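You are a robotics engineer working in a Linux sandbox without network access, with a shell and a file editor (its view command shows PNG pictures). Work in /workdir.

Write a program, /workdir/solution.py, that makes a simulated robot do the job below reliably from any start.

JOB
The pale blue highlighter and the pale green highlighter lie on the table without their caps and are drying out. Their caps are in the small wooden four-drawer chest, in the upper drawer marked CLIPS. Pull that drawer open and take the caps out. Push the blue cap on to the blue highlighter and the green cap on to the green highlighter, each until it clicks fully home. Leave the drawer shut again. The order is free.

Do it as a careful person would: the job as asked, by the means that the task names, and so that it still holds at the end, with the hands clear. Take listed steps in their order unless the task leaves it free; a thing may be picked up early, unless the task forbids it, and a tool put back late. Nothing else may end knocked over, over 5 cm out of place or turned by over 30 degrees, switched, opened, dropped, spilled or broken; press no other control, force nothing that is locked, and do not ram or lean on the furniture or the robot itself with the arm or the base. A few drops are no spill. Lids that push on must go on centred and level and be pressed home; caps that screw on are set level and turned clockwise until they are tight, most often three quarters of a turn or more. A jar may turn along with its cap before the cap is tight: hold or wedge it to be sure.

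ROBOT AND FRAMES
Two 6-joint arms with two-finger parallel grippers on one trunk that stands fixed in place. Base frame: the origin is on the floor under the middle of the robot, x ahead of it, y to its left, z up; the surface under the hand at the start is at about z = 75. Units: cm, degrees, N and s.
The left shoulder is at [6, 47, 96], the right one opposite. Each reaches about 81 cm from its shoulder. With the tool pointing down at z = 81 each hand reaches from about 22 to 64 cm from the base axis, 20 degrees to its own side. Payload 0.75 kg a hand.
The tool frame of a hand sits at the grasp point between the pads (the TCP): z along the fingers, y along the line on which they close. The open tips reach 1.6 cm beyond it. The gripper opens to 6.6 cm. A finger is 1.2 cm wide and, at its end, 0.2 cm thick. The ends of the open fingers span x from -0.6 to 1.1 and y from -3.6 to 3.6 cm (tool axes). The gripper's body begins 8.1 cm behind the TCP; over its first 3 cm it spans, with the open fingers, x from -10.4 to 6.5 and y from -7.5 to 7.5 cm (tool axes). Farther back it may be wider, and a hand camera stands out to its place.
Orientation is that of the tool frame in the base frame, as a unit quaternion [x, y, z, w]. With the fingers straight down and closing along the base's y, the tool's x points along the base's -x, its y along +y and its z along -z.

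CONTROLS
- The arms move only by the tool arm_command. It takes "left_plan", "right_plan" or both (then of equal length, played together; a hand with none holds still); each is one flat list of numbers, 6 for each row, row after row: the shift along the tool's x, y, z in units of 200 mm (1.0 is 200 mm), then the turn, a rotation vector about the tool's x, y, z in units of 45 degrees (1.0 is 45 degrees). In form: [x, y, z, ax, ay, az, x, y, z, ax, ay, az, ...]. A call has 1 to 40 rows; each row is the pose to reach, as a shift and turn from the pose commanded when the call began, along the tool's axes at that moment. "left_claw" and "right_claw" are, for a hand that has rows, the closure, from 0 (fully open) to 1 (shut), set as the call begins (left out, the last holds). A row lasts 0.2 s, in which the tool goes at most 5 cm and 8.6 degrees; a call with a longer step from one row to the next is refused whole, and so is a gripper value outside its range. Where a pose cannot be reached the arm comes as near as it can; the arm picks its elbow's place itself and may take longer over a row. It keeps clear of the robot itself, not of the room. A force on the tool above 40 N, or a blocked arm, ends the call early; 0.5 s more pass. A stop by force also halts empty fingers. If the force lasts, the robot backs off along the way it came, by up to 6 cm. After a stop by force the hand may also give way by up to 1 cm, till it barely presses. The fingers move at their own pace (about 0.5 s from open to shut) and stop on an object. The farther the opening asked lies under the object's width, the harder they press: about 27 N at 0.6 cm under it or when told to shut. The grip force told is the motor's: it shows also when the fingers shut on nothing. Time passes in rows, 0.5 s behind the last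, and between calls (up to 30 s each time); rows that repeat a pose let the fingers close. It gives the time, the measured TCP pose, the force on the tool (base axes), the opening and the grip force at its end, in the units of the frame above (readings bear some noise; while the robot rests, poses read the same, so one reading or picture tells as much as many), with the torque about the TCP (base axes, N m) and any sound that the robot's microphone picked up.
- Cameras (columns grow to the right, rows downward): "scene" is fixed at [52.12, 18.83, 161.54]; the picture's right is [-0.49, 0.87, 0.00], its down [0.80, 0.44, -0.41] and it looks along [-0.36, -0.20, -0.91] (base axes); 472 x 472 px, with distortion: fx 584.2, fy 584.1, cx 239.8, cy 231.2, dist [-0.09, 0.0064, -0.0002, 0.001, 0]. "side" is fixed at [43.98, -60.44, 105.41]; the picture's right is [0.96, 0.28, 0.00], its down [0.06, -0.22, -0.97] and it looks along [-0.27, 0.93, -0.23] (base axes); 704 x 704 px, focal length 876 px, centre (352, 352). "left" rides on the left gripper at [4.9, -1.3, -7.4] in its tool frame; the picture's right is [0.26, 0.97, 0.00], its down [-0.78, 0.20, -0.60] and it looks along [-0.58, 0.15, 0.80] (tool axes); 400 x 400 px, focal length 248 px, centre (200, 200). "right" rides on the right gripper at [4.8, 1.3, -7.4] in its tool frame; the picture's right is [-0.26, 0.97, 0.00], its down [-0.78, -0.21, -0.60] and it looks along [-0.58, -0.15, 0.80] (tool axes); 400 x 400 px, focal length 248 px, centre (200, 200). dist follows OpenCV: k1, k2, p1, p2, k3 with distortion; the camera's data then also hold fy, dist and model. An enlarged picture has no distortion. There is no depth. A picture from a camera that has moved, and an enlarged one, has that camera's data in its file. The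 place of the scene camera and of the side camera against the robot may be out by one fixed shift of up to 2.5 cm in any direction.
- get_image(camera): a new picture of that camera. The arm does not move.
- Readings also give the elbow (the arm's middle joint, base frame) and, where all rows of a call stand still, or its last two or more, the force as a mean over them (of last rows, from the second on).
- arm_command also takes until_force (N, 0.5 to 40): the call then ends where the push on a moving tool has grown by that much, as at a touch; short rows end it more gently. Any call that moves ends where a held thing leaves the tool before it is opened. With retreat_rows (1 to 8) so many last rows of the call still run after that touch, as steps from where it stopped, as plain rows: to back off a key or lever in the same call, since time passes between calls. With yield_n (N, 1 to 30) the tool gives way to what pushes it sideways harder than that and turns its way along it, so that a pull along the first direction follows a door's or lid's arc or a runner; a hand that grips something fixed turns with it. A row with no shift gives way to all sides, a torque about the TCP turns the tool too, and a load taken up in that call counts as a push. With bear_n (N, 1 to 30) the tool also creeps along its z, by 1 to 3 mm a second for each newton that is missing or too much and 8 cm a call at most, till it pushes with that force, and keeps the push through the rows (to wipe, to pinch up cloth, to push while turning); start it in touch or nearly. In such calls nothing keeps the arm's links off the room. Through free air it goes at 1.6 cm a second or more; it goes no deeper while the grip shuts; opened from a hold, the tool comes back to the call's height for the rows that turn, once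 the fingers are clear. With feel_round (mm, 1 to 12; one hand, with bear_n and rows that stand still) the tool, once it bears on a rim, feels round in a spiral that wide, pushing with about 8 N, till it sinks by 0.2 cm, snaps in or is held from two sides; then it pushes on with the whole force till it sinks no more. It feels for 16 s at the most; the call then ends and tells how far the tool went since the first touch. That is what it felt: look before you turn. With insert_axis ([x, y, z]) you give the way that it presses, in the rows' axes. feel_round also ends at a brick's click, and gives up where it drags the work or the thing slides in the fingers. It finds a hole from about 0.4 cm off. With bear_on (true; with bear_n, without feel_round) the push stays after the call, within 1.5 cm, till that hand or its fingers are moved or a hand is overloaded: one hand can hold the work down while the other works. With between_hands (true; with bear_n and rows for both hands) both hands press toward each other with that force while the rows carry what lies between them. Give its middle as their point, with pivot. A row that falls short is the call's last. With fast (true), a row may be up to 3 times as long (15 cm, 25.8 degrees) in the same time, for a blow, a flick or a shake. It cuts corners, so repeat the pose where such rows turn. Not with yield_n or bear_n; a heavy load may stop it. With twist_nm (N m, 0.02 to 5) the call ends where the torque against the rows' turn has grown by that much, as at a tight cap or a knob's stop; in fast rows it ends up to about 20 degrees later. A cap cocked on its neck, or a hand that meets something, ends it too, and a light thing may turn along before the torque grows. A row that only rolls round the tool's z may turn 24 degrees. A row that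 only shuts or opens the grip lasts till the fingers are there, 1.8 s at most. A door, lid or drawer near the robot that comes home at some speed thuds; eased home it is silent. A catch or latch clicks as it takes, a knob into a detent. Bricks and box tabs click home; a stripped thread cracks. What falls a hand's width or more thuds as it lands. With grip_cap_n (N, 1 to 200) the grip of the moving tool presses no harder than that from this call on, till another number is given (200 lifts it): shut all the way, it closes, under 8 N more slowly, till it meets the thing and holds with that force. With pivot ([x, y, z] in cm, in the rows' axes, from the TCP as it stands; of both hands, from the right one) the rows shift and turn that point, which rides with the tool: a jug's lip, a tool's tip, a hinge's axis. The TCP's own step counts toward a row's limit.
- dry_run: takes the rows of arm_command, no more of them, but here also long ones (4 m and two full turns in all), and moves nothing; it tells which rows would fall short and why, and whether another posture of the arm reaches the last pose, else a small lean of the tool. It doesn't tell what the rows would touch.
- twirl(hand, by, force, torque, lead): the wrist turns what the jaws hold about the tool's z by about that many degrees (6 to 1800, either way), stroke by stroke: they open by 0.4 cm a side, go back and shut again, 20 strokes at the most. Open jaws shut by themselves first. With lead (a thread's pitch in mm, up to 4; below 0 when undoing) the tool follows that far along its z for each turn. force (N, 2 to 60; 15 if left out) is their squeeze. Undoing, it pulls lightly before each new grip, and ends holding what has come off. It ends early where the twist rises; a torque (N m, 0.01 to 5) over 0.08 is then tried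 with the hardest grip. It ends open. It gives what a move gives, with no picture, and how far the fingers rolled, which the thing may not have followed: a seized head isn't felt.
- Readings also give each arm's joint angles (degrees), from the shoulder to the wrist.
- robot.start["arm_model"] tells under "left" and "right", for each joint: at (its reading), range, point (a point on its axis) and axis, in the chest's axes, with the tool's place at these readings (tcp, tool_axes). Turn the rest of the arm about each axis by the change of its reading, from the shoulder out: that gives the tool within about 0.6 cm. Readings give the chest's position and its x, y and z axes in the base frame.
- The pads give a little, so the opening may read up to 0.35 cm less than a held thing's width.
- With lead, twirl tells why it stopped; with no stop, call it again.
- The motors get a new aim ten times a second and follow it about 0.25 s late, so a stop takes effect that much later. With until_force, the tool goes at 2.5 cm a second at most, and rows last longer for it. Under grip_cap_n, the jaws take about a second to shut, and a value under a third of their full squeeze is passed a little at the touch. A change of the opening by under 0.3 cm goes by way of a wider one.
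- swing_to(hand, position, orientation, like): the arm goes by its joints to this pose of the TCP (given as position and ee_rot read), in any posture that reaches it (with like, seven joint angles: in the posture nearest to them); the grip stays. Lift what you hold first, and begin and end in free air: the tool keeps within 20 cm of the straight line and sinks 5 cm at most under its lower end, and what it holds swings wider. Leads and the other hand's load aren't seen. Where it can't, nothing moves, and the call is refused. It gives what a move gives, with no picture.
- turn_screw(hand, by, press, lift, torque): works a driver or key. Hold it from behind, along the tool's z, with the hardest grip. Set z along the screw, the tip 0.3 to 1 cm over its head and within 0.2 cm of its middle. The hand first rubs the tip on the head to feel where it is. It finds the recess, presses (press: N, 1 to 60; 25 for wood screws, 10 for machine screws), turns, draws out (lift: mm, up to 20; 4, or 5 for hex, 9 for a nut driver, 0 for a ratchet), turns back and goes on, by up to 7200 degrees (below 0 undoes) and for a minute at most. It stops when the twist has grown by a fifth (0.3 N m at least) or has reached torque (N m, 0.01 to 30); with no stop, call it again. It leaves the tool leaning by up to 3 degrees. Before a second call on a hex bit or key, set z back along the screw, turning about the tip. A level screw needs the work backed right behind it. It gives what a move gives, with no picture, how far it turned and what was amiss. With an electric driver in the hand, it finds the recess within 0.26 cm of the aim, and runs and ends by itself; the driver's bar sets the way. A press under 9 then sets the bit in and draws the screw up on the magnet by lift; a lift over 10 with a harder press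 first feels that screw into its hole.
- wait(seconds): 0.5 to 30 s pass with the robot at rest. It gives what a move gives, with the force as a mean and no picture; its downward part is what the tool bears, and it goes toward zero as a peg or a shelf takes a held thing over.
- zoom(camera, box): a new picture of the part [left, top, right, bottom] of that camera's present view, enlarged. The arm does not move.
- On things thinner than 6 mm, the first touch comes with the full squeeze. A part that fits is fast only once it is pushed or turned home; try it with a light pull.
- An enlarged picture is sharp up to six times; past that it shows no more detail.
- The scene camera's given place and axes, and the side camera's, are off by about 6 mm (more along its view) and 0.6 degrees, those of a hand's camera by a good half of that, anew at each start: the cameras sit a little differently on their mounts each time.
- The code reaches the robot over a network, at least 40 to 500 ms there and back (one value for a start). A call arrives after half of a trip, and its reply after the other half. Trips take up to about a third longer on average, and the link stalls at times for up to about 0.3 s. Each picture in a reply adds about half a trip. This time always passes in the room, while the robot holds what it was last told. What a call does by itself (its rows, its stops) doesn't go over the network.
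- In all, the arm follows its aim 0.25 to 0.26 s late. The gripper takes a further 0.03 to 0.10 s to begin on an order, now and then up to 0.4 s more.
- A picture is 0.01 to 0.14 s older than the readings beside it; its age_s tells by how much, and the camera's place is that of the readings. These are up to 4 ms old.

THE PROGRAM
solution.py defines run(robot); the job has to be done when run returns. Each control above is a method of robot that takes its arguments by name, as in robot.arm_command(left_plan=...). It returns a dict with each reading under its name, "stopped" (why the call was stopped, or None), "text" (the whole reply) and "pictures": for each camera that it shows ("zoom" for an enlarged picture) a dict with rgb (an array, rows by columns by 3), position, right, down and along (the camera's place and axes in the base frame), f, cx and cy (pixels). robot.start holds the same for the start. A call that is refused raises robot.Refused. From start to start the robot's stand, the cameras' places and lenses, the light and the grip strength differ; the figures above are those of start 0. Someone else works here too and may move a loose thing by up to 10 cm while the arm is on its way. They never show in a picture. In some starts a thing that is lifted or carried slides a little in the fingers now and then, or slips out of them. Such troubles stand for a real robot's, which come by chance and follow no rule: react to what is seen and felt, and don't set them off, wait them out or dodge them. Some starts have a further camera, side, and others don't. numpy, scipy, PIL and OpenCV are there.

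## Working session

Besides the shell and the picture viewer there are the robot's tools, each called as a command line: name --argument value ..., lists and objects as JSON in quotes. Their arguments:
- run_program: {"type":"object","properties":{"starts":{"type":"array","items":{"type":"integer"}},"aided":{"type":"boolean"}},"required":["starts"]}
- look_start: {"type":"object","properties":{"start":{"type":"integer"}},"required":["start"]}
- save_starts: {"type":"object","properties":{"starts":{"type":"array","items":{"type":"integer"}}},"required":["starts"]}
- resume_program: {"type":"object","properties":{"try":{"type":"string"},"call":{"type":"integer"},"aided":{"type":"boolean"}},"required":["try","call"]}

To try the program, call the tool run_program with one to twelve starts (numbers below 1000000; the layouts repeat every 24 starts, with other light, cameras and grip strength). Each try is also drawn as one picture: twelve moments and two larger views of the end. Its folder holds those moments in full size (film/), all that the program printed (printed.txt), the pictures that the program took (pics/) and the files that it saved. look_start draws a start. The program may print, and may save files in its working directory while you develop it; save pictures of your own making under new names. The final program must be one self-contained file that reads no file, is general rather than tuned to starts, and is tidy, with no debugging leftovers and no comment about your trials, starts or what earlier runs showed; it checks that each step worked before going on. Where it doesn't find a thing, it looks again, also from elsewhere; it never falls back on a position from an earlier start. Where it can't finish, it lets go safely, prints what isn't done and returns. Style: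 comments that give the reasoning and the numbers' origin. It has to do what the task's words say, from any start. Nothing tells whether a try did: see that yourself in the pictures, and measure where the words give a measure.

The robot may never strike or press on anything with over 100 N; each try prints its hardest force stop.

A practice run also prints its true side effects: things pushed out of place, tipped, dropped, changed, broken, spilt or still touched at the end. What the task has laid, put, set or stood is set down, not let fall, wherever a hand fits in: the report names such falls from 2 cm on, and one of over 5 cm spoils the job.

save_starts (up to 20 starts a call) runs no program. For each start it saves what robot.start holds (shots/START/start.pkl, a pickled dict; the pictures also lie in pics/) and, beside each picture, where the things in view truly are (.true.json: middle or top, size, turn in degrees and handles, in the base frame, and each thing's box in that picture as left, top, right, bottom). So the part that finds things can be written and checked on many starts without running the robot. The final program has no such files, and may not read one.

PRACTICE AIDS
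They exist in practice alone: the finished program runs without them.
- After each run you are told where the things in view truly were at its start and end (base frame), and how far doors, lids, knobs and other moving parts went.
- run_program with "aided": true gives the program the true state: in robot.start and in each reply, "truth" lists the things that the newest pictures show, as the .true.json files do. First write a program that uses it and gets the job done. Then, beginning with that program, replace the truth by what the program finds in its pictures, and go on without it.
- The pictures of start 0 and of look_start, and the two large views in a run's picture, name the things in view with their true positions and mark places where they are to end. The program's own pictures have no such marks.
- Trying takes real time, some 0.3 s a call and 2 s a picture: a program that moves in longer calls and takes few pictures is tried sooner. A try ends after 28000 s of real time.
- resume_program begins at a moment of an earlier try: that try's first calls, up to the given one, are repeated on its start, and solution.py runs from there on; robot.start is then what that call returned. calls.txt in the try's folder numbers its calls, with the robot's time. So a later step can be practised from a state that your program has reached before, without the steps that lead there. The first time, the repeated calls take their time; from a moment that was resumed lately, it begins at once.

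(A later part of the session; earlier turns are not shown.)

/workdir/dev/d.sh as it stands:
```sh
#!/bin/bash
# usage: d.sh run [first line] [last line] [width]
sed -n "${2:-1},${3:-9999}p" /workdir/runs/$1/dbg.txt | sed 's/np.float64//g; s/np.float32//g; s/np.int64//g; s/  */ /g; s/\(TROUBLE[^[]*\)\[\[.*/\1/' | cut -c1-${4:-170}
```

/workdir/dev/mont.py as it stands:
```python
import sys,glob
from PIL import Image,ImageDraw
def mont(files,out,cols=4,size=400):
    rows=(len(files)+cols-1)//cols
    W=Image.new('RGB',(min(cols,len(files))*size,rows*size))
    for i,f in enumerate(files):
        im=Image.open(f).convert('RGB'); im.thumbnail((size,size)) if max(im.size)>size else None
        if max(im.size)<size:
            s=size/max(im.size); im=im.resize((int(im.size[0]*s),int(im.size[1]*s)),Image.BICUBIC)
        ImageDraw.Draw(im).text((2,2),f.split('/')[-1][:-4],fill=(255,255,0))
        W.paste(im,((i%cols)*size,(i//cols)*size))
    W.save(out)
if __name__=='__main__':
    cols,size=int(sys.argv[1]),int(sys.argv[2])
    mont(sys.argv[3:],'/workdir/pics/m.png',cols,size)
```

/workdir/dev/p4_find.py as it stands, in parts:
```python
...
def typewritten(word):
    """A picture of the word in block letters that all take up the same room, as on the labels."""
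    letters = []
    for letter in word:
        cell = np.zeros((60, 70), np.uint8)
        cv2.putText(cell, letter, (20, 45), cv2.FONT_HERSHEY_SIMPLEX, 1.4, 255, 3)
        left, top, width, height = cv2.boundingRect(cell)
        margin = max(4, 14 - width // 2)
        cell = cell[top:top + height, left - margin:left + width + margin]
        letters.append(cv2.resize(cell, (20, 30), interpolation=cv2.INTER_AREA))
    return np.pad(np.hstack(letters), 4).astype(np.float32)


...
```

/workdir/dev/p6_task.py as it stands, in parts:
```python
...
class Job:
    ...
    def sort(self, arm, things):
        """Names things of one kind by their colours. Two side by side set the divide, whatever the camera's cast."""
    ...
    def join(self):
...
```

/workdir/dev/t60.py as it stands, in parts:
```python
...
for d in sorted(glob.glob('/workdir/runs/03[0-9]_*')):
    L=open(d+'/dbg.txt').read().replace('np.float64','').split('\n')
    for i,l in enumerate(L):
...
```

```bash
cd /workdir && d=runs/038_start210/dbg; python3 dev/mont.py 4 380 $d/047_pen.jpg $d/048_track.jpg $d/052_track.jpg $d/055_held.jpg $d/095_pen.jpg $d/097_track.jpg $d/100_pen.jpg $d/102_track.jpg $d/103_track.jpg $d/104_track.jpg $d/109_track.jpg $d/110_track.jpg
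```

```text
(no output)
```

View /workdir/pics/m.png

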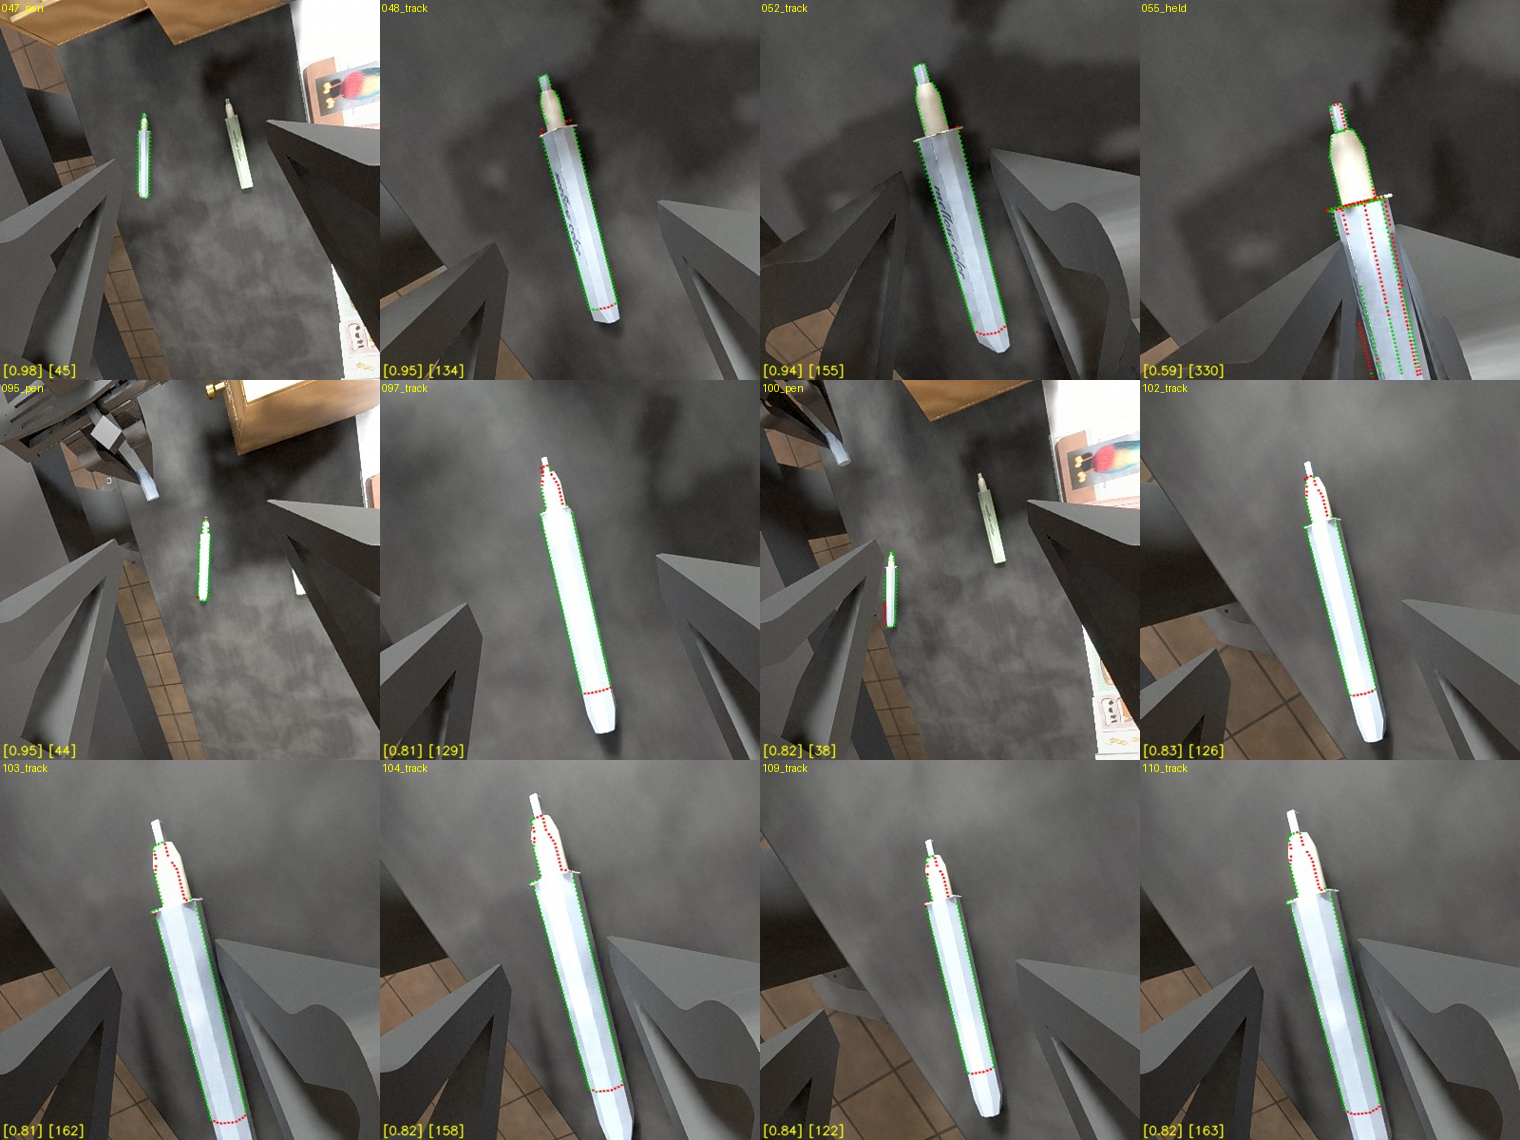

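```bash
cd /workdir && dev/d.sh 038_start215 44 222 200 | grep -v "travel\|chest\|  miss\| miss "
```

```text
[82 t=121] TROUBLE (practice drop) on lift 5
[86 t=128] TROUBLE it slipped out of the left hand 
[92 t=133] cap [ 7.58 -4.24 10.01] [0.05 0.04 1. ] 0.98 -0.12
[92 t=133] cap [7.02 0.45 8.8 ] [ 1. -0.04 -0.04] 0.47 0.01
[93 t=133] examine [-0.03 -0.02 -0.05] [-1. -0.07 0.04] -91 [0.46 0.58 0.6 0.59 0.6 0.51 0.8 0.66]
[93 t=133] grip left [0.96 0.07 0.26] [ 0.26 0.02 -0.97] 3.4 0.51
[93 t=133] grip left [-0.03 -0.86 0.51] [ 0.18 -0.5 -0.84] 3.4 0.61
[93 t=133] station left [-8.55 5.96 1.25] [-0.07 1. 0.04] True 13
[96 t=158] track [33.88 6.2 83.85] 0.92 173 -0.0
[99 t=162] track [34.09 6.3 84.13] 0.9 218 0.05
[102 t=165] track [34.23 6.32 84.01] 0.75 271 0.09
[105 t=168] track [34.4 6.44 84.11] 0.73 291 0.09
[108 t=171] track [34.42 6.44 84.11] 0.76 285 0.11
[111 t=174] track [34.4 6.42 84.09] 0.77 284 0.11
[112 t=176] shut 1.09
[120 t=199] held left [-0.14 -0. 0.38 0.08 -2.16 -0.41] [0.83 0.92] [146]
[126 t=207] put 3.0 [ 0.11 -0.22 -0.22 -0.73 -0.47 -0.18]
[145 t=243] slid [10.8 0.24 0.04 -1.05 0.88 -0.73] 1.43
[153 t=255] table left 4 False [ 43.8 -13.91 75.5 ] [-0.09 1. 0.03] 1.0 28 -0.07
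[153 t=255] table left 1 True [26.37 16.51 75.56] [ 0. -1. 0.] 0.9 21 0.03
[154 t=255] examine [-0.08 0.05 -0. ] [-0.04 1. -0.01] 178 [0.54 0.51 0.66 0.64 0.56 0.66 0.81 0.48]
[154 t=255] grip left [-0.04 1. 0. ] [ 0. 0. -1.] 3.4 1.13
[154 t=255] grip left [ 0.21 -0.85 0.48] [-0.27 -0.53 -0.81] 2.4 0.42
[154 t=255] station left [-8.58 14.93 1.77] [-0.04 1. -0.01] True 25
[157 t=277] realign [(array([0.62, 0.1 , 0.22]), (1.0), (36), (-0.03)), (array([0.59, 0.16, 0.46]), (1.0), (37), (-0.03)), (array([0.62, 0.1 , 0.21]), (1.0), (36), (-0.03)), (array([0.61, 0.12, 0.27])
[158 t=277] track [26.9 16.89 76.49] 0.71 245 0.03
[161 t=281] track [27.18 16.72 75.82] 0.88 224 0.02
[164 t=284] track [27.34 16.81 75.78] 0.8 290 0.02
[167 t=287] track [27.48 16.89 75.78] 0.74 285 0.03
[170 t=290] track [27.46 16.88 75.78] 0.8 254 0.09
[171 t=292] shut 1.09
[175 t=296] held left [-0.04 0. 0.01 -1.15 -0.53 0.5 ] [0.94 0.9 ] [160]
[180 t=304] put 2.4 [ 0.24 -0.19 0.08 -0.5 -0.53 -0.15]
[186 t=311] table left 1 True [26.72 25.62 75.59] [ 0.09 1. -0. ] 0.85 20 0.04
[189 t=316] table left 4 False [ 43.76 -13.63 75.59] [-0.08 1. -0. ] 1.0 29 -0.08
[192 t=320] table left 4 False [ 43.05 -13.49 75.61] [-0.06 1. -0.02] 1.0 25 -0.06
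[198 t=330] held right [ 0.01 0.02 0.01 0.98 -0.24 1.13] [0.83 0.76] [246]
[203 t=338] put 2.4 [-0.19 -0.02 0.11 0.38 -0.2 -0.23]
[209 t=346] table right 4 False [ 33.97 -14.35 75.94] [-0.01 1. -0.01] 1.0 44 0.03
[226 t=374] slid [-10.92 -0.55 -0.05 0.74 -0.18 0.89] 1.43
[236 t=390] cap [ 7.61 -4.29 10.01] [0.04 0.04 1. ] 0.98 -0.11
[240 t=395] cap [ 7.59 -4.17 10.01] [0.05 0.04 1. ] 0.98 -0.13
[243 t=402] table right 4 False [ 33.72 -14.97 75.59] [ 0. 1. -0.] 1.0 45 0.07
[243 t=402] table right 4 False [ 43.71 -14.5 75.97] [-0.04 1. -0. ] 1.0 46 -0.17
[246 t=408] table right 4 False [ 43.53 -14.94 75.65] [-0.04 1. 0.01] 1.0 46 -0.14
[249 t=416] table right 4 False [ 33.25 -14.9 75.81] [-0.01 1. 0. ] 1.0 48 0.03
[249 t=416] table right 4 False [ 43.24 -14.36 75.91] [-0.06 1. 0.01] 1.0 51 -0.14
[255 t=430] table right 1 True [ 49.67 -72.93 75.61] [-1. -0. 0.02] 0.74 19 -0.08
[255 t=430] TROUBLE the blue cap was not found 
[273 t=464] slid [10.79 0.53 0. -0.56 0.43 -1.2 ] 1.43
[281 t=476] table left 1 True [26.77 25.6 75.62] [ 0.11 0.99 -0. ] 0.75 20 0.02
[284 t=480] table left 4 False [ 33.67 -14.69 75.56] [-0.03 1. -0.01] 1.0 29 0.02
[284 t=480] table left 4 False [ 43.72 -13.57 75.58] [-0.07 1. -0.02] 1.0 29 -0.07
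[284 t=480] table left 1 True [26.13 25.88 75.45] [ 0.09 1. -0. ] 0.78 23 0.03
[287 t=485] table left 4 False [ 33.12 -14.41 75.73] [-0.02 1. -0.03] 1.0 26 0.01
[287 t=485] table left 4 False [ 43.21 -13.77 75.5 ] [-0.08 1. -0.01] 0.96 24 -0.06
[290 t=492] table right 4 False [ 33.88 -14.35 75.96] [-0.01 1. -0.01] 1.0 46 0.06
[307 t=520] slid [-10.96 -0.42 -0.02 0.34 -0.1 1.03] 1.43
[317 t=535] cap [ 7.59 -4.26 10.01] [0.04 0.04 1. ] 0.98 -0.12
[321 t=540] cap [ 7.58 -4.17 10. ] [0.05 0.04 1. ] 0.98 -0.14
[324 t=547] table right 4 False [ 33.67 -14.97 75.57] [-0. 1. 0.] 1.0 45 0.07
[324 t=547] table right 4 False [ 43.68 -14.45 76. ] [-0.05 1. -0. ] 1.0 47 -0.17
[327 t=552] table right 4 False [ 43.57 -14.93 75.65] [-0.04 1. 0.01] 1.0 45 -0.13
[330 t=561] table right 4 False [ 33.18 -14.89 75.82] [-0.01 1. 0. ] 1.0 48 0.01
[330 t=561] table right 4 False [ 43.16 -14.35 75.89] [-0.06 1. 0.01] 1.0 54 -0.1
[336 t=573] TROUBLE the blue cap was not found 
[353 t=605] slid [10.82 0.37 0.04 -0.64 0.54 -0.86] 1.43
[361 t=617] table left 1 True [26.66 25.68 75.58] [-0. -1. -0.01] 0.9 20 0.02
[362 t=617] examine [-0.02 -0.01 -0.04] [-0.01 1. 0. ] 177 [0.57 0.51 0.62 0.59 0.6 0.52 0.82 0.51]
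[362 t=617] grip left [ 0.19 -0.85 0.48] [-0.29 -0.52 -0.81] 2.4 0.41
[366 t=632] realign [(array([ 1.89, -0.11, 0.64]), (1.0), (40), (0.06)), (array([ 1.88, -0.14, 0.55]), (1.0), (40), (0.06)), (array([ 1.89, -0.12, 0.63]), (1.0), (40), (0.06)), (array([ 1.85, -0.19, 0
[367 t=632] track [28.66 25.81 76.86] 0.83 237 0.05
[370 t=636] track [28.59 25.54 76.32] 0.97 205 0.12
[373 t=640] track [28.61 25.6 76.16] 0.94 248 0.07
[376 t=643] track [28.68 25.64 76.08] 0.95 281 0.07
[379 t=645] track [28.68 25.63 76.09] 0.9 269 0.11
[382 t=648] track [28.7 25.65 76.08] 0.91 281 0.11
[383 t=650] shut 1.09
[386 t=653] held left [ 0.18 0.08 -0.04 -3.28 -0.51 -0.75] [0.94 0.83 0.57 0.49 0.6 0.74 0.63 0.5 0.56] [181]
[389 t=665] table right 4 False [ 33.62 -14.94 75.6 ] [-0. 1. 0.] 1.0 46 0.06
[389 t=665] table right 4 False [ 43.61 -14.43 75.96] [-0.05 1. -0.01] 1.0 48 -0.15
[389 t=665] grip right [-0. 0.94 0.34] [-0. 0.34 -0.94] 3.4 0.79
[392 t=670] realign [(array([-0.7 , 0.8 , 0.14]), (1.0), (87), (-0.02)), (array([-0.7 , 0.8 , 0.14]), (1.0), (87), (-0.02)), (array([-0.7 , 0.8 , 0.14]), (1.0), (87), (-0.02)), (array([-0.78, 1.03, -0
[393 t=670] track [ 32.94 -14.12 75.73] 1.0 150 0.05
[396 t=675] track [ 32.85 -13.99 75.62] 1.0 142 0.1
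[399 t=678] track [ 32.82 -13.91 75.56] 0.99 159 0.1
[402 t=681] track [ 32.74 -13.84 75.53] 0.99 156 0.08
[403 t=684] shut 1.36
[406 t=686] held right [ 0.07 0.01 -0.11 -0.44 -0.32 -0.55] [0.88 0.83 0.61 0.51 0.67] [265]
[406 t=686] TROUBLE the hands cannot be brought together 
[408 t=718] TROUBLE the hands cannot be brought together 
[410 t=743] TROUBLE the hands cannot be brought together 
```

```bash
cd /workdir && cat dev/p3_arm.py
```

```text
# ---------------------------------------------------------------- the arms

class Trouble(Exception):
    """A step did not work out."""


class Arm:
    """One arm with its hand and camera. Its poses are as its own motors read them, which is up to 2 cm and 6 degrees
    from the truth; so whatever it must meet exactly is found with its own camera from close by."""

    JOINTS = [0, 1, 3, 4, 5, 6]  # the readings' third entry is no joint
    # Degrees by which each joint's aim must lead before it turns down or up. Friction and weight set them, so they
    # change with the posture and are learnt anew from every move; these are their means over the table.
    LEADS = np.array([[-0.17, -1.5, -0.35, -0.1, -0.45, -0.25], [0.13, 0.6, 0.48, 0.3, -0.1, 0.1]])
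    # N m for each degree that a joint's aim leads by more: the slope of the motor's torque over that lead.
    STIFFNESS = np.array([3.0, 3.7, 6.0, 1.0, 2.1, 1.0])
    # Degrees that each joint may need for a correction of 5 cm and 10 degrees.
    SPARE = np.array([15, 15, 33, 15, 15, 22])
    FULL = 6.6  # the widest opening

    def __init__(self, robot, side, team):
        self.robot, self.side, self.team = robot, side, team
        self.model = {key: np.array(value) for key, value in robot.start["arm_model"][side].items()}
        self.trunk = np.array(robot.start["chest position"], float)
        # The robot stops 5 degrees short of a joint's end and keeps the elbow bent by 15; the aim leads by 2 more.
        self.limits = self.model["range"][self.JOINTS].T + np.array([[7, 7, 19, 7, 7, 7], [-7] * 6])
        self.note(robot.start)
        self.aim, self.leads, self.first_joints = self.tool, self.LEADS.copy(), self.joints
        self.lens = Picture(robot.start["pictures"][side])
        self.mount = inverse(self.tool) @ self.lens.frame  # the camera's frame in the tool's
        self.still, self.heard = True, ""

    def call(self, control, **arguments):
        """Calls a control of the robot, and lets both arms take note of the reply."""
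        try:
            reply = getattr(self.robot, control)(**arguments)
        except self.robot.Refused as refusal:
            raise Trouble(f"the robot refused a call ({refusal})") from refusal
        for arm in self.team:
            arm.heard += str(reply.get("heard", ""))
            if "left_position" in reply:
                arm.note(reply)
                arm.still = control == "wait"
        return reply

    def note(self, reply):
        self.tool = pose(reply[self.side + "_position"], Rotation.from_quat(reply[self.side + "_ee_rot"]).as_matrix())
        self.joints = np.array(reply[self.side + "_joint angles"], float)[self.JOINTS]
        self.opening = reply[self.side + "_opening"]

    def kinematics(self, joints):
        """The tool's pose at these joint angles, and how it shifts and turns with each."""
        frame, lines = pose(self.trunk), []
        for value, k in zip(joints, self.JOINTS):
            axis, point = unit(self.model["axis"][k]), self.model["point"][k]
            lines.append((frame[:3, :3] @ axis, carry(frame, point)))
            rotation = turn(axis * (value - self.model["at"][k]))
            frame = frame @ pose(point - rotation @ point, rotation)
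        tool = frame @ pose(self.model["tcp"], self.model["tool_axes"].T)
        axes, points = np.array(lines).transpose(1, 0, 2)
        return tool, np.vstack([np.radians(np.cross(axes, tool[:3, 3] - points)).T, axes.T])

    def follow(self, path, joints):
        """The joint angles, and their effects on the tool, along a path of poses that begins at these angles."""
        states = []
        for goal in path:
            for _ in range(3):
                tool, effect = self.kinematics(joints)
                joints = joints + np.clip(joint_turns(effect, difference(goal, tool)), -10, 10)
            states.append((joints, effect))
        return states

    def state(self):
        return self.follow([self.tool], self.joints)[0]

    def spare(self, joints):
        """How far the joints are from their limits, as a share of what a large correction may need."""
        return np.min(np.array([joints - self.limits[0], self.limits[1] - joints]) / self.SPARE)

    def unwinding(self, joints, goal, pace):
        """Poses on which all joints turn evenly to the goal, ending in the posture in which the arm would get there
        from its first one if it rolled the hand beforehand."""
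        tool, effect = self.kinematics(self.first_joints)
        roll = heading(goal[:3, 0] @ tool[:3, :3]) * (effect[3:, 5] @ tool[:3, 2])
        end = self.first_joints + np.r_[np.zeros(5), roll]
        end = (self.follow(line(self.kinematics(end)[0], goal, 8, 12), end)[-1][0] + 180) % 360 - 180
        count = int(np.abs((end - joints) * (2.5 / pace, 2.5 / pace, 2.5 / pace, 1, 1, 1)).sum() / 7) + 2
        return [self.kinematics(between)[0] for between in np.linspace(joints, end, count)]

    def route(self, goal, pace, roundabout=False, start=None):
        """Poses on the way to the goal and the joints' states there; or None. The way is straight, unless a joint's
        stop bars that and a roundabout way is allowed. It begins where the arm is, or at start: (pose, joints)."""
        tool, joints = start or (self.tool, self.joints)
        for straight in (True, False)[:1 + roundabout]:
            path = line(tool, goal, pace, 6) if straight else self.unwinding(joints, goal, pace)
            states = self.follow(path, joints)
            spares = np.array([self.spare(state[0]) for state in states])
            miss = difference(goal, self.kinematics(states[-1][0])[0])
            if (spares > min(spares[0] - 0.02, 0)).all() and np.abs(miss).max() < 0.5:
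                return path, states
        return None

    def reaches(self, goal, spare=0.0):
        """Whether the arm gets there with that much to spare; and with the wrist bent, or it would move coarsely."""
        route = self.route(goal, 5.0, True)
        return route is not None and min(self.spare(route[1][-1][0]), abs(route[1][-1][0][4]) / 30) > spare

    def legs(self, stops):
        """The poses on the ways from stop to stop; or None."""
        start, paths = (self.tool, self.joints), []
        for stop in stops:
            route = self.route(stop, 2.5, True, start)
            if route is None:
                return None
            start = stop, route[1][-1][0]
            paths.append(route[0])
        return paths

    def rows(self, aims):
        """The poses as the robot wants them: from the present aim, in units of 20 cm and 45 degrees."""
        steps = [inverse(self.aim) @ aim for aim in aims]
        return [float(value) for step in steps for value in np.r_[step[:3, 3] / 20, turn_vector(step[:3, :3]) / 45]]

    def play(self, aims, opening=None, partner_aims=None, **options):
        """Sends poses as rows; and as many for the other arm, if they are given."""
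        plans = [(self, aims)] + [(arm, partner_aims) for arm in self.team if partner_aims and arm is not self]
        for first in range(0, len(aims), 40):
            order = {arm.side + "_plan": arm.rows(plan[first:first + 40]) for arm, plan in plans}
            if opening is not None:
                order[self.side + "_claw"] = float(np.clip(1 - opening / self.FULL, 0, 1))
            reply = self.call("arm_command", **order, **options)
            for arm, plan in plans:
                arm.aim = plan[:first + 40][-1]
                if reply["stopped"] or np.linalg.norm(arm.aim[:3, 3] - arm.tool[:3, 3]) > 7:
                    arm.aim = arm.tool  # after a stop, or out of reach, the robot aims where the arm has got to
            if self.aim is self.tool:
                break
        return reply

    def rest(self):
        """Lets the arms come to a stand and reads them again: they creep by a millimetre after a move."""
        if not self.still:
            self.call("wait", seconds=0.5)

    def strain(self, force, point):
        """The shift and turn of the aim at which the resting arm would bear on the point with that force."""
        effect = self.state()[1]
        load = np.r_[np.degrees(force), np.cross(point - self.tool[:3, 3], force)] / 100
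        return effect @ (effect.T @ load / self.STIFFNESS)

    def move(self, goal, pace=2.0, opening=None, roundabout=False):
        """Goes to the goal at so many cm a row. Each joint's aim leads by what the joint needs to move."""
        route = self.route(goal, pace, roundabout)
        if route is None:  # the robot would silently aim at the nearest pose instead, and all later rows would be off
            raise Trouble(f"a pose is out of the {self.side} arm's reach")
        path, states = route
        first, effect = states[0]
        lead, anchor, way, aims = np.clip(self.lag(effect), *self.leads), first, np.zeros(6), []
        for place, (joints, effect) in zip(path[1:], states[1:]):
            going = np.abs(joints - anchor) > 0.04
            way, anchor = np.where(going, np.sign(joints - anchor), way), np.where(going, joints, anchor)
            lead = np.select([way < 0, way > 0], self.leads, lead)
            aims.append(moved(place, *np.split(effect @ lead, 2)))
        # A row may go 5 cm and 8.6 degrees at most.
        rows = [row for a, b in zip([self.aim] + aims, aims + aims[-1:]) for row in line(a, b, 4.5, 8)[1:]]
        reply = self.play(rows, opening)
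        if not reply["stopped"]:
            joints, effect = self.state()
            lag = self.lag(effect)
            # A joint that went shows its lead; one that stayed shows only that its lead is greater.
            shown = (np.abs(joints - first) > 0.1) & going | (way * (lag - lead) > 0)
            self.leads += 0.7 * (lag - self.leads) * (shown & np.array([way < 0, way > 0]))
            self.leads = np.sort(np.clip(self.leads, self.LEADS - 1.5, self.LEADS + 1.5), axis=0)
        return reply

    def lag(self, effect):
        return joint_turns(effect, difference(self.aim, self.tool))

    def push(self, shift, pace=0.5):
        """Shifts the aim itself, so that a force that the hand already exerts is kept."""
        count = int(np.ceil(max(np.linalg.norm(shift) / pace, 1)))
        return self.play([moved(self.aim, np.multiply(shift, k / count)) for k in range(1, count + 1)])

    def grip(self, opening):
        """Sets the fingers and waits for them: they need up to 0.5 s to begin and 0.5 s to go."""
        if self.play([self.aim] * 5, opening)["stopped"]:  # a stop halts them, and friction alone can set one off
            self.play([self.aim] * 5, opening)

    def relax(self):
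        """Sets an aim that moves no joint. Rows count from the aim, so this clears any error in our record of it."""
        self.leads = self.LEADS.copy()
        aim = moved(self.tool, *np.split(self.state()[1] @ self.leads.mean(0), 2))
        with suppress(Trouble):  # close to the other hand this is refused, and the aim stays as it is
            self.call("swing_to", hand=self.side, position=aim[:3, 3].tolist(),
                      orientation=Rotation.from_matrix(aim[:3, :3]).as_quat().tolist(),
                      like=np.insert(self.joints, 2, 0).tolist())
            self.aim = aim

    def look(self, at=None):
        """A picture from the hand, enlarged round the given points if there are any."""
        self.rest()
        if at is None:
            data = self.call("get_image", camera=self.side)["pictures"][self.side]
        else:
            self.lens.frame = self.tool @ self.mount
            data = self.call("zoom", camera=self.side, box=window(self.lens, at))["pictures"]["zoom"]
        picture = Picture(data)
        picture.frame = self.tool @ self.mount
        picture.hidden = [carry(self.tool, solid) for part in fingers(self.opening) for solid in part]
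        return picture

    def learn_mount(self, views):
        """Finds where the camera really sits from where the fingers show in views, given as (picture, opening)."""
        camera = self.mount[:3, 3]

        def fingers_frame(x):
            return pose(camera + x[:3], turn(x[3:])) @ pose(-camera)

        def sights(x, margin):
            result = []
            for picture, opening in views:
                ends, roots = fingers(opening)
                own = copy.copy(picture)
                own.frame, own.hidden = self.mount, [carry(fingers_frame(x), root) for root in roots]
                result.append(Sight(own, ends, darkness, 0.08, margin))
            return result

        x = np.zeros(6)
        for margin, reaches in ((14, (28, 20, 14, 10)), (6, (10, 6, 4, 3))):  # it is some 0.35 cm and degrees off
            fit = Fit(sights(x, margin), lambda v: [fingers_frame(v)] * len(views), [0.35] * 6, reaches, x)
            x = fit.x
        if fit.share.mean() < 0.4:
            return False
        self.mount = inverse(fit.frames[0]) @ self.mount
        return True


def joint_turns(effect, motion):
    return np.linalg.solve(effect.T @ effect + 1e-4 * np.eye(6), effect.T @ motion)


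def window(picture, points):
    """The square part of a picture that holds the points, enlarging six times at most."""
    pixels = np.clip(picture.project(np.reshape(points, (-1, 3))), 0, picture.size)
    low, high = pixels.min(0), pixels.max(0)
    size = int(np.clip((high - low).max(), picture.size / 6 + 1, picture.size - 1))
    left, top = np.clip((low + high - size) / 2, 0, picture.size - size).astype(int).tolist()
    return [left, top, left + size, top + size]
```

```bash
cd /workdir && grep -n "" runs/038_start214/dbg.txt | sed -n '/\[490 /,/\[607 /p' | sed 's/np.float64//g; s/np.float32//g; s/np.int64//g; s/  */ /g; s/\(TROUBLE[^[]*\)\[\[.*/\1/' | grep -v "travel\| miss \|track" | cut -c1-230; ls runs/038_start214/dbg | grep -n "joint\|greet" | tr '\n' ' '
```

```text
266:[490 t=866] shut 1.09
267:[493 t=868] held left [ 0.14 0.05 -0.02 -0.32 -0.81 0.68] [0.96 0.98 0.62 0.6 0.72 0.64 0.63 0.57 0.67] [166]
270:[498 t=891] table right 1 False [ 39.29 -11.07 75.5 ] [-0.01 1. -0.01] 1.0 55 0.02
271:[498 t=891] table right 4 False [48.98 -9.78 75.87] [-0.04 1. -0. ] 1.0 47 -0.2
272:[498 t=891] grip right [-0.04 0.87 0.5 ] [-0.02 0.5 -0.87] 3.4 0.71
274:[501 t=897] realign [(array([-0.67, 0.36, -0.38]), (1.0), (82), (0.05)), (array([-0.67, 0.36, -0.38]), (1.0), (82), (0.05)), (array([-0.67, 0.36, -0.38]), (1.0), (82), (0.05)), (array([-0.67, 0.35, -0.47]), (1.0), (81), (0.05)
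282:[512 t=912] shut 1.36
283:[515 t=914] held right [ 0.07 0.01 -0.09 0.46 -2.54 -0.15] [0.81 0.81 0.44 0.44 0.45] [321]
284:[515 t=914] meet [ -0.75 -27.19 15.82] [0.16 0.89 0.42]
287:[519 t=940] held left [-0.02 -0.01 0.12 1.32 0.58 -0.37] [0.84 0.85] [164]
288:[520 t=940] held right [-0.02 0.01 0.01 0.18 2.66 0.59] [0.82 0.81] [319]
289:[521 t=940] greet [ 0.19 4.59 -2.89 8.55 3.91 14.1 ] [0.63] [271]
290:[525 t=969] TROUBLE lost [0.82 0.62 0.39 0.71]
291:[526 t=990] TROUBLE the cameras have lost sight of pen or cap 
292:[528 t=992] meet [ -0.78 -30.28 13.98] [0.17 0.95 0.26]
295:[532 t=997] held left [ 0.01 -0.03 -0.08 1.06 -0.32 0.78] [0.83 0.81] [168]
296:[533 t=997] held right [-0.02 -0. 0.08 0.66 0.17 0.62] [0.8 0.7] [322]
297:[534 t=997] greet [ 0.24 4.52 -2.73 16.09 7.39 6.46] [0.55] [310]
298:[538 t=1029] TROUBLE lost [0.83 0.71 0.37 0.75]
299:[539 t=1050] TROUBLE the cameras have lost sight of pen or cap 
300:[541 t=1053] meet [ -0.78 -24.3 13.67] [0.16 0.89 0.42]
303:[545 t=1058] held left [-0.01 0.01 0.08 0.56 0.2 0.4 ] [0.89 0.89] [168]
304:[546 t=1058] held right [ 0.02 0. -0.06 0.57 2.07 0.27] [0.78 0.69] [318]
305:[547 t=1058] greet [ 0.96 4.03 -4.71 14.13 3.47 9.18] [0.63] [245]
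306:[551 t=1089] TROUBLE lost [0.84 0.44 0.34 0.8 ]
307:[552 t=1112] TROUBLE the cameras have lost sight of pen or cap 
308:[554 t=1114] meet [ -0.78 -27.29 13.82] [0.17 0.95 0.26]
311:[558 t=1119] held left [ 0. -0.01 -0.08 -0.43 -0.26 0.05] [0.84 0.85] [172]
312:[559 t=1119] held right [ 0. -0. -0.01 0.43 -0.1 0.21] [0.79 0.82] [289]
313:[560 t=1119] greet [ 0.18 4.45 -2.78 10.69 5.21 3.41] [0.56] [294]
314:[564 t=1151] TROUBLE lost [0.79 0.63 0.36 0.77]
315:[565 t=1175] TROUBLE the cameras have lost sight of pen or cap 
316:[567 t=1177] meet [ -3.78 -24.29 13.72] [0.31 0.85 0.42]
319:[571 t=1182] held left [-0.01 0.01 0.08 0.36 0.13 -0.28] [0.86 0.86] [167]
320:[572 t=1182] held right [ 0. -0. 0.02 -0.34 0.23 -0.2 ] [0.8 0.82] [320]
321:[573 t=1182] greet [ 0.94 4.56 -4.4 12.32 -17.89 -3.02] [0.53] [267]
322:[577 t=1213] joint [ 1.79 -1.3 0.94 -0.02 8.99 3.75] [0.83 0.59 0.57 0.9 ] [311 215 266 184] s [-0.25 2.02 0.8 8.38 -0.38 -5.81] TRUE [ 5.6 -10.77 1.19] -46/66 126/51
323:[581 t=1236] joint [ 0.9 0.16 1.97 -0.7 9.32 -0.25] [0.83 0.46 0.53 0.85] [315 152 244 188] s [ 0.53 0.33 0.68 8.63 2.21 -3.14] TRUE [ 3.06 -10.16 2.4 ] -46/66 116/43
324:[585 t=1246] joint [ 0.28 0.15 1.27 -0.16 -4.58 -0.5 ] [0.83 0.58 0.48 0.87] [289 151 227 178] s [ 0.43 0.4 0.65 -3.39 0.99 2.27] TRUE [ 2.58 -9.79 1.96] -46/66 111/36
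325:[589 t=1255] joint [ 0.18 0.14 0.31 -0.25 8.1 -0.89] [0.79 0.82 0.44 0.88] [173 138 198 121] s [ 0.24 0.23 -0.22 8.12 1.65 -1.67] TRUE [ 3.35 -9.68 1.36] -46/66 114/39
326:[593 t=1264] joint [ 0.18 0.15 0.28 -0.41 7.89 -0.59] [0.78 0.79 0.46 0.84] [148 146 164 134] s [ 0.05 -0.19 -0.24 7.8 1.66 -2.03] TRUE [ 3.34 -9.41 1.08] -46/66 111/33
327:[606 t=1292] TROUBLE the cap does not click home 
328:[608 t=1294] meet [ -0.78 -27.29 13.82] [0.17 0.95 0.26]
331:[614 t=1303] held left [ 0.01 -0.02 -0.1 1.75 -0.57 1.11] [0.84 0.84] [166]
332:[615 t=1303] held right [-0.06 -0.01 -0. 0.73 0.84 0.27] [0.82 0.69] [286]
333:[616 t=1303] greet [ 0.53 3.9 -4.09 9.12 0.84 0.26] [0.53] [305]
334:[620 t=1338] joint [ 1.52 0.23 2.39 2.04 -2.06 0.61] [0.79 0.73 0.43 0.8 ] [287 147 242 188] s [ 1.67 1.51 0.36 -0.15 -1.82 2.22] TRUE [ 3.46 -12.99 -1.64] -27/75 158/68
335:[624 t=1361] TROUBLE lost [0.77 0.7 0.37 0.82]
336:[625 t=1372] TROUBLE the cameras have lost sight of pen or cap 
337:[627 t=1374] meet [ -0.78 -27.29 13.82] [0.16 0.89 0.42]
340:[631 t=1379] held left [-0.02 0.01 0.09 0.49 0.16 0.2 ] [0.84 0.84] [164]
341:[632 t=1379] held right [-0.02 -0.01 0.08 0.62 1.11 0.47] [0.83 0.87] [283]
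342:[633 t=1379] greet [ 0.01 4.93 0.52 2.36 -3.67 -1.19] [0.59] [326]
343:[637 t=1412] joint [ 3.07 -1.15 1.56 8.66 7.21 -4.23] [0.85 0.54 0.4 0.84] [284 209 181 187] s [ 1.5 0.94 0.79 12.89 0.99 2.59] TRUE [ 1.11 -12.4 2.45] -35/67 151/63
344:[641 t=1436] joint [ 0.43 -0.07 1.77 8.35 1.5 -2.8 ] [0.86 0.53 0.44 0.86] [286 153 261 188] s [ 0.48 1.12 0.74 7.54 -1.89 4.79] TRUE [ -2.13 -12.12 2.2 ] -35/67 147/51
345:[645 t=1447] joint [-0.21 -0.06 1.71 8.75 6.04 -1.8 ] [0.87 0.57 0.63 0.9 ] [278 143 245 182] s [-0.11 0.85 0.28 10.73 -0.03 2.6 ] TRUE [ -2.78 -12.22 2.55] -35/67 149/44
346:[646 t=1456] TROUBLE a pose is out of the left arm's reach 
347:[648 t=1458] meet [ -0.78 -27.29 13.82] [0.16 0.89 0.42]
350:[652 t=1463] held left [-0. -0. 0.01 0.77 -0.21 0.22] [0.85 0.84] [168]
351:[653 t=1463] held right [ 0.01 0. -0.03 -0.26 -0.24 -0.22] [0.84 0.76] [285]
352:[654 t=1463] greet [ 1.02 4.15 -3.86 15.58 4.71 9.42] [0.57] [253]
353:[658 t=1494] TROUBLE lost [0.81 0.52 0.38 0.79]
354:[659 t=1519] TROUBLE the cameras have lost sight of pen or cap 
355:[661 t=1521] meet [ -0.78 -30.28 13.98] [0.31 0.85 0.42]
358:[665 t=1526] held left [-0. 0. 0.01 0.1 -0.14 -0.09] [0.85 0.86] [165]
359:[666 t=1526] held right [ 0.01 0.01 -0.03 -1.04 -0.23 -0.55] [0.86 0.86] [284]
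360:[667 t=1526] greet [ 1.08 3.86 -5.17 7.51 -9.06 4.75] [0.6] [241]
361:[671 t=1557] TROUBLE lost [0.86 0.5 0.32 0.85]
362:[672 t=1578] TROUBLE the cameras have lost sight of pen or cap 
365:[678 t=1591] held left [ 0.02 -0.01 -0.12 -1.91 -0.89 -0.83] [0.97 0.96] [171]
366:[684 t=1600] put 3.0 [-0.11 -0.29 -0.06 -0.85 -0.43 -0.3 ]
369:[692 t=1617] table right 1 False [ 38.1 -11.38 74.93] [-0.02 1. -0.06] 1.0 62 0.03
370:[692 t=1617] table right 1 True [ 67.81 -22.17 75.57] [-0.32 -0.95 -0.01] 0.74 27 0.03
372:[695 t=1625] held right [ 0.02 -0. 0.03 -0.41 -1.28 -0.37] [0.81 0.8 ] [291]
373:[700 t=1634] put 2.4 [-0.19 -0.09 0.03 0.24 0.2 -0.27]
66:066_greet.jpg 67:067_joint.jpg 68:068_joint.jpg 71:071_greet.jpg 72:072_joint.jpg 73:073_joint.jpg 74:074_joint.jpg 75:075_joint.jpg 76:076_joint.jpg 77:077_joint.jpg 78:078_joint.jpg 79:079_joint.jpg 80:080_joint.jpg 81:081_joint.jpg 82:082_joint.jpg 83:083_joint.jpg 84:084_joint.jpg 85:085_joint.jpg 86:086_joint.jpg 87:087_joint.jpg 88:088_joint.jpg 89:089_joint.jpg 90:090_joint.jpg 91:091_joint.jpg 92:092_joint.jpg 93:093_joint.jpg 94:094_joint.jpg 95:095_joint.jpg 96:096_joint.jpg 97:097_joint.jpg 248:248_greet.jpg 249:249_joint.jpg 250:250_joint.jpg 253:253_greet.jpg 254:254_joint.jpg 255:255_joint.jpg 258:258_greet.jpg 259:259_joint.jpg 260:260_joint.jpg 263:263_greet.jpg 264:264_joint.jpg 265:265_joint.jpg 268:268_greet.jpg 269:269_joint.jpg 270:270_joint.jpg 271:271_joint.jpg 272:272_joint.jpg 273:273_joint.jpg 274:274_joint.jpg 275:275_joint.jpg 276:276_joint.jpg 277:277_joint.jpg 278:278_joint.jpg 281:281_greet.jpg 282:282_joint.jpg 283:283_joint.jpg 284:284_joint.jpg 285:285_joint.jpg 288:288_greet.jpg 289:289_joint.jpg 290:290_joint.jpg 291:291_joint.jpg 292:292_joint.jpg 293:293_joint.jpg 294:294_joint.jpg 297:297_greet.jpg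 298:298_joint.jpg 299:299_joint.jpg 302:302_greet.jpg 303:303_joint.jpg 304:304_joint.jpg 
```

```bash
cd /workdir && for d in runs/03[2-8]_*; do [ -f $d/dbg.txt ] || continue; if grep -q "slipped out of the left" $d/dbg.txt; then echo "== $d $(tail -1 $d/printed.txt | cut -c1-60)"; grep -h "station\|grip \(left\|right\)\|TROUBLE\|shut" $d/dbg.txt | sed -n '/slipped out of the left/,$p' | sed 's/np.float64//g; s/  */ /g; s/\(TROUBLE[^[]*\)\[\[.*/\1/; s/^\[[0-9]* t=[0-9]*\] //' | awk '/^grip/{g=$2; next} /^shut/{printf "%s:%s ", g, $2; next} /^station/{printf "ST-%s ", $2; next} {printf "<%s %s %s %s> ", $2,$3,$4,$5}' | cut -c1-420; echo; fi; done
```

```text
== runs/038_start210 Not done: the blue highlighter is not capped.
<it slipped out of> left:1.37 <it is no longer> <something is in the> <it is no longer> <it is no longer> <it is no longer> <something is in the> <it is no longer> <it is no longer> right:1.4 left:1.37 

== runs/038_start211 Both caps are on and the drawer is shut.
<it slipped out of> left:1.08 <it is no longer> right:1.38 left:1.35 

== runs/038_start213 Both caps are on and the drawer is shut.
<it slipped out of> ST-left <something is in the> ST-left right:1.34 right:1.34 right:1.34 right:1.36 right:1.38 left:1.34 

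== runs/038_start214 Not done: the green highlighter is not capped.
<it slipped out of> ST-left right:1.46 left:1.09 right:1.36 <lost [0.82 0.62 0.39> <the cameras have lost> <lost [0.83 0.71 0.37> <the cameras have lost> <lost [0.84 0.44 0.34> <the cameras have lost> <lost [0.79 0.63 0.36> <the cameras have lost> <the cap does not> <lost [0.77 0.7 0.37> <the cameras have lost> <a pose is out> <lost [0.81 0.52 0.38> <the cameras have lost> <lost [0.86 0.5 0.32> <the cameras have lost

== runs/038_start215 Not done: the blue highlighter is not capped.
<it slipped out of> ST-left left:1.09 ST-left left:1.09 <the blue cap was> <the blue cap was> left:1.09 right:1.36 <the hands cannot be> <the hands cannot be> <the hands cannot be> <the hands cannot be> <the hands cannot be> <the hands cannot be> <the hands cannot be> right:1.36 left:1.36 

== runs/038_start216 Both caps are on and the drawer is shut.
<it slipped out of> left:1.34 <slid? [0.87 0.78 0.82> 
```

```bash
cd /workdir && d=runs/038_start214/dbg; grep -n "def true_joint" -A12 dev/hooks.py; python3 dev/mont.py 4 380 $d/246_held.jpg $d/247_held.jpg $d/248_greet.jpg $d/249_joint.jpg $d/253_greet.jpg $d/268_greet.jpg $d/269_joint.jpg $d/272_joint.jpg
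```

```text
28:def true_joint():
29-    P=[t for t in truth('highlighter') if t['centre'][2]>78]; C=[t for t in truth('highlighter cap') if t['tilt']>20 and t['centre'][2]>78]
30-    if not P or not C: return ''
31-    def d(t): a,b=np.radians([t['yaw'],t['tilt']]); g=np.sign(np.sin(a)); return np.array([g*np.cos(a)*np.sin(b),g*np.sin(a)*np.sin(b),np.cos(b)])
32-    p,c=P[0],C[0]; z=d(p); z=z*np.sign(z[1]); w=d(c); w=w*np.sign(w[1]); y=unit(np.cross(Z,z)); x=np.cross(y,z)
33-    v=np.array(c['centre'])-1.8*w-np.array(p['centre'])-3.45*z
34-    return f"TRUE {np.array([v@x,v@y,v@z])} {p['yaw']:.0f}/{p['tilt']} {c['yaw']:.0f}/{c['tilt']}"
35-NF=[0]
36-_fit_init=Fit.__init__
37-def _spy_fit(self,sights,place,spread,reaches,start=None):
38-    _fit_init(self,sights,place,spread,reaches,start)
39-    self._dbg=(sights,place(np.zeros(len(spread)) if start is None else np.array(start,float)))
40-Fit.__init__=_spy_fit
```

View /workdir/pics/m.png

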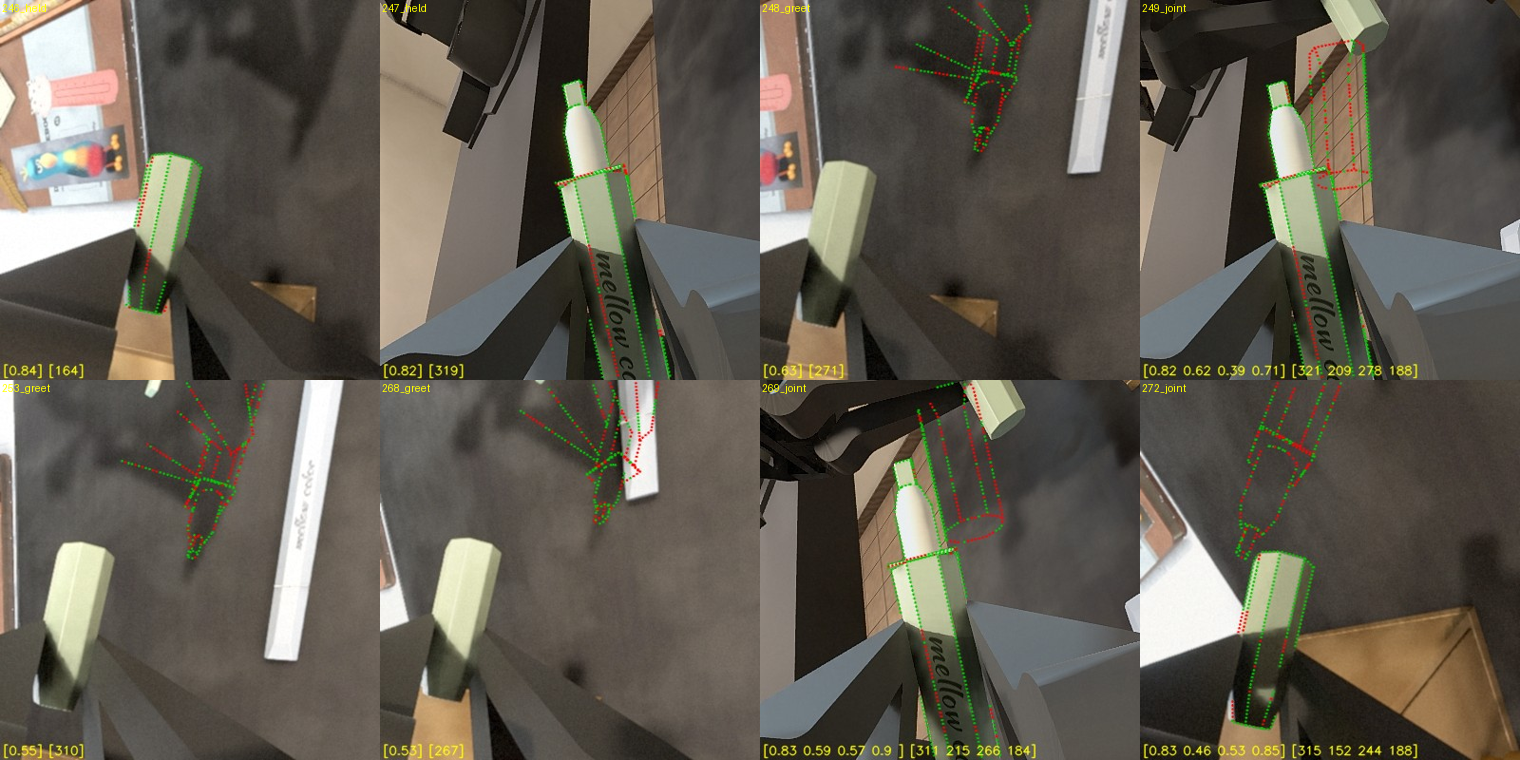

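```bash
cd /workdir && python3 - <<'E'
import glob,re,os
import numpy as np
gs=[]
for d in sorted(glob.glob('runs/0*')):
    f=d+'/dbg.txt'
    if not os.path.exists(f): continue
    ev=[]
    for l in open(f):
        m=re.match(r'\[(\d+) t=\d+\] held (left|right) \[.*?\] \[(.*?)\]',l)
        if m and len(m.group(3).split())==9: ev.append('SIDE' if m.group(2)=='left' else 'HANDOVER')
        elif ' TROUBLE ' in l and ev and 'lost [' not in l and 'slid?' not in l: ev.append(' '.join(l.split('TROUBLE')[1].split()[:4]))
        elif 'heard snap' in l and ev: ev.append('SNAP')
        m=re.match(r'\[(\d+) t=\d+\] greet \[(.*?)\] \[(.*?)\] \[(.*?)\]',l)
        if m and d[5:8]>='028': gs.append((float(m.group(3)),d[5:],m.group(1),m.group(2),m.group(4)))
    if ev: print(d[5:], ' | '.join(ev[:ev.index('SNAP')+1] if 'SNAP' in ev else ev)[:230])
gs.sort()
print(len(gs))
for g in gs[:26]: print(g)
print(np.percentile([g[0] for g in gs],[10,25,50,75]))
E
```

```text
035_start129 HANDOVER | SNAP
038_start210 SIDE | it is no longer | something is in the | it is no longer | it is no longer | it is no longer | something is in the | it is no longer | it is no longer | SNAP
038_start213 HANDOVER | SNAP
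038_start214 SIDE | the cameras have lost | the cameras have lost | the cameras have lost | the cameras have lost | the cap does not | the cameras have lost | a pose is out | the cameras have lost | the cameras have lost
038_start215 SIDE | the hands cannot be | the hands cannot be | the hands cannot be | the hands cannot be | the hands cannot be | the hands cannot be | the hands cannot be | SNAP
154
(0.53, '038_start214', '573', '  0.94   4.56  -4.4   12.32 -17.89  -3.02', '267')
(0.53, '038_start214', '616', ' 0.53  3.9  -4.09  9.12  0.84  0.26', '305')
(0.55, '038_start214', '534', ' 0.24  4.52 -2.73 16.09  7.39  6.46', '310')
(0.56, '038_start214', '560', ' 0.18  4.45 -2.78 10.69  5.21  3.41', '294')
(0.57, '038_start214', '654', ' 1.02  4.15 -3.86 15.58  4.71  9.42', '253')
(0.58, '038_start214', '115', ' 0.52  0.36  0.89  4.23 -0.31 -7.57', '390')
(0.59, '038_start214', '633', ' 0.01  4.93  0.52  2.36 -3.67 -1.19', '326')
(0.6, '038_start214', '667', ' 1.08  3.86 -5.17  7.51 -9.06  4.75', '241')
(0.61, '028_start3', '332', ' 0.46 -0.67 -0.58  0.75  0.32  1.7 ', '451')
(0.62, '038_start214', '128', ' 0.42  0.   -0.35  1.46 -0.54 -6.69', '382')
(0.63, '028_start13', '442', '-2.83  0.65 -1.01  0.66 -0.36  6.09', '373')
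(0.63, '030_start110', '223', '-0.83 -0.74 -0.78 -6.44  3.08  4.4 ', '456')
(0.63, '038_start214', '521', ' 0.19  4.59 -2.89  8.55  3.91 14.1 ', '271')
(0.63, '038_start214', '547', ' 0.96  4.03 -4.71 14.13  3.47  9.18', '245')
(0.64, '029_start4', '515', ' 0.62 -0.    1.03 10.72  1.12 -5.24', '384')
(0.64, '029_start4', '535', ' 0.58 -0.28  0.38 11.44  0.57 -5.01', '417')
(0.64, '031_start123', '206', ' 0.32 -0.58 -0.9  -4.72 -3.6   1.78', '403')
(0.66, '029_start13', '303', '-2.14  0.33 -1.49 -0.48 -0.29  6.24', '349')
(0.66, '030_start100', '110', ' 0.99 -0.26  0.42 -0.75 -1.79 -1.78', '415')
(0.66, '031_start119', '97', ' 0.91 -1.15 -0.78 -0.79  2.17  2.38', '392')
(0.66, '037_start201', '99', ' 0.75  0.37  0.58 -5.64  3.37  3.7 ', '414')
(0.67, '029_start4', '471', ' 0.6  -0.23  0.41  5.37 -1.21 -2.7 ', '426')
(0.67, '037_start207', '93', ' 1.08 -0.53 -1.81 -2.56  8.3  -2.37', '365')
(0.68, '029_start4', '555', ' 0.42 -0.33  0.17  5.56 -0.67 -2.95', '371')
(0.68, '038_start213', '430', ' 0.32 -0.43  0.73 -1.34  4.28  1.81', '480')
(0.69, '029_start4', '495', ' 0.67 -0.11  0.92 10.94  0.82 -4.83', '383')
[0.64 0.72 0.75 0.8 ]
```

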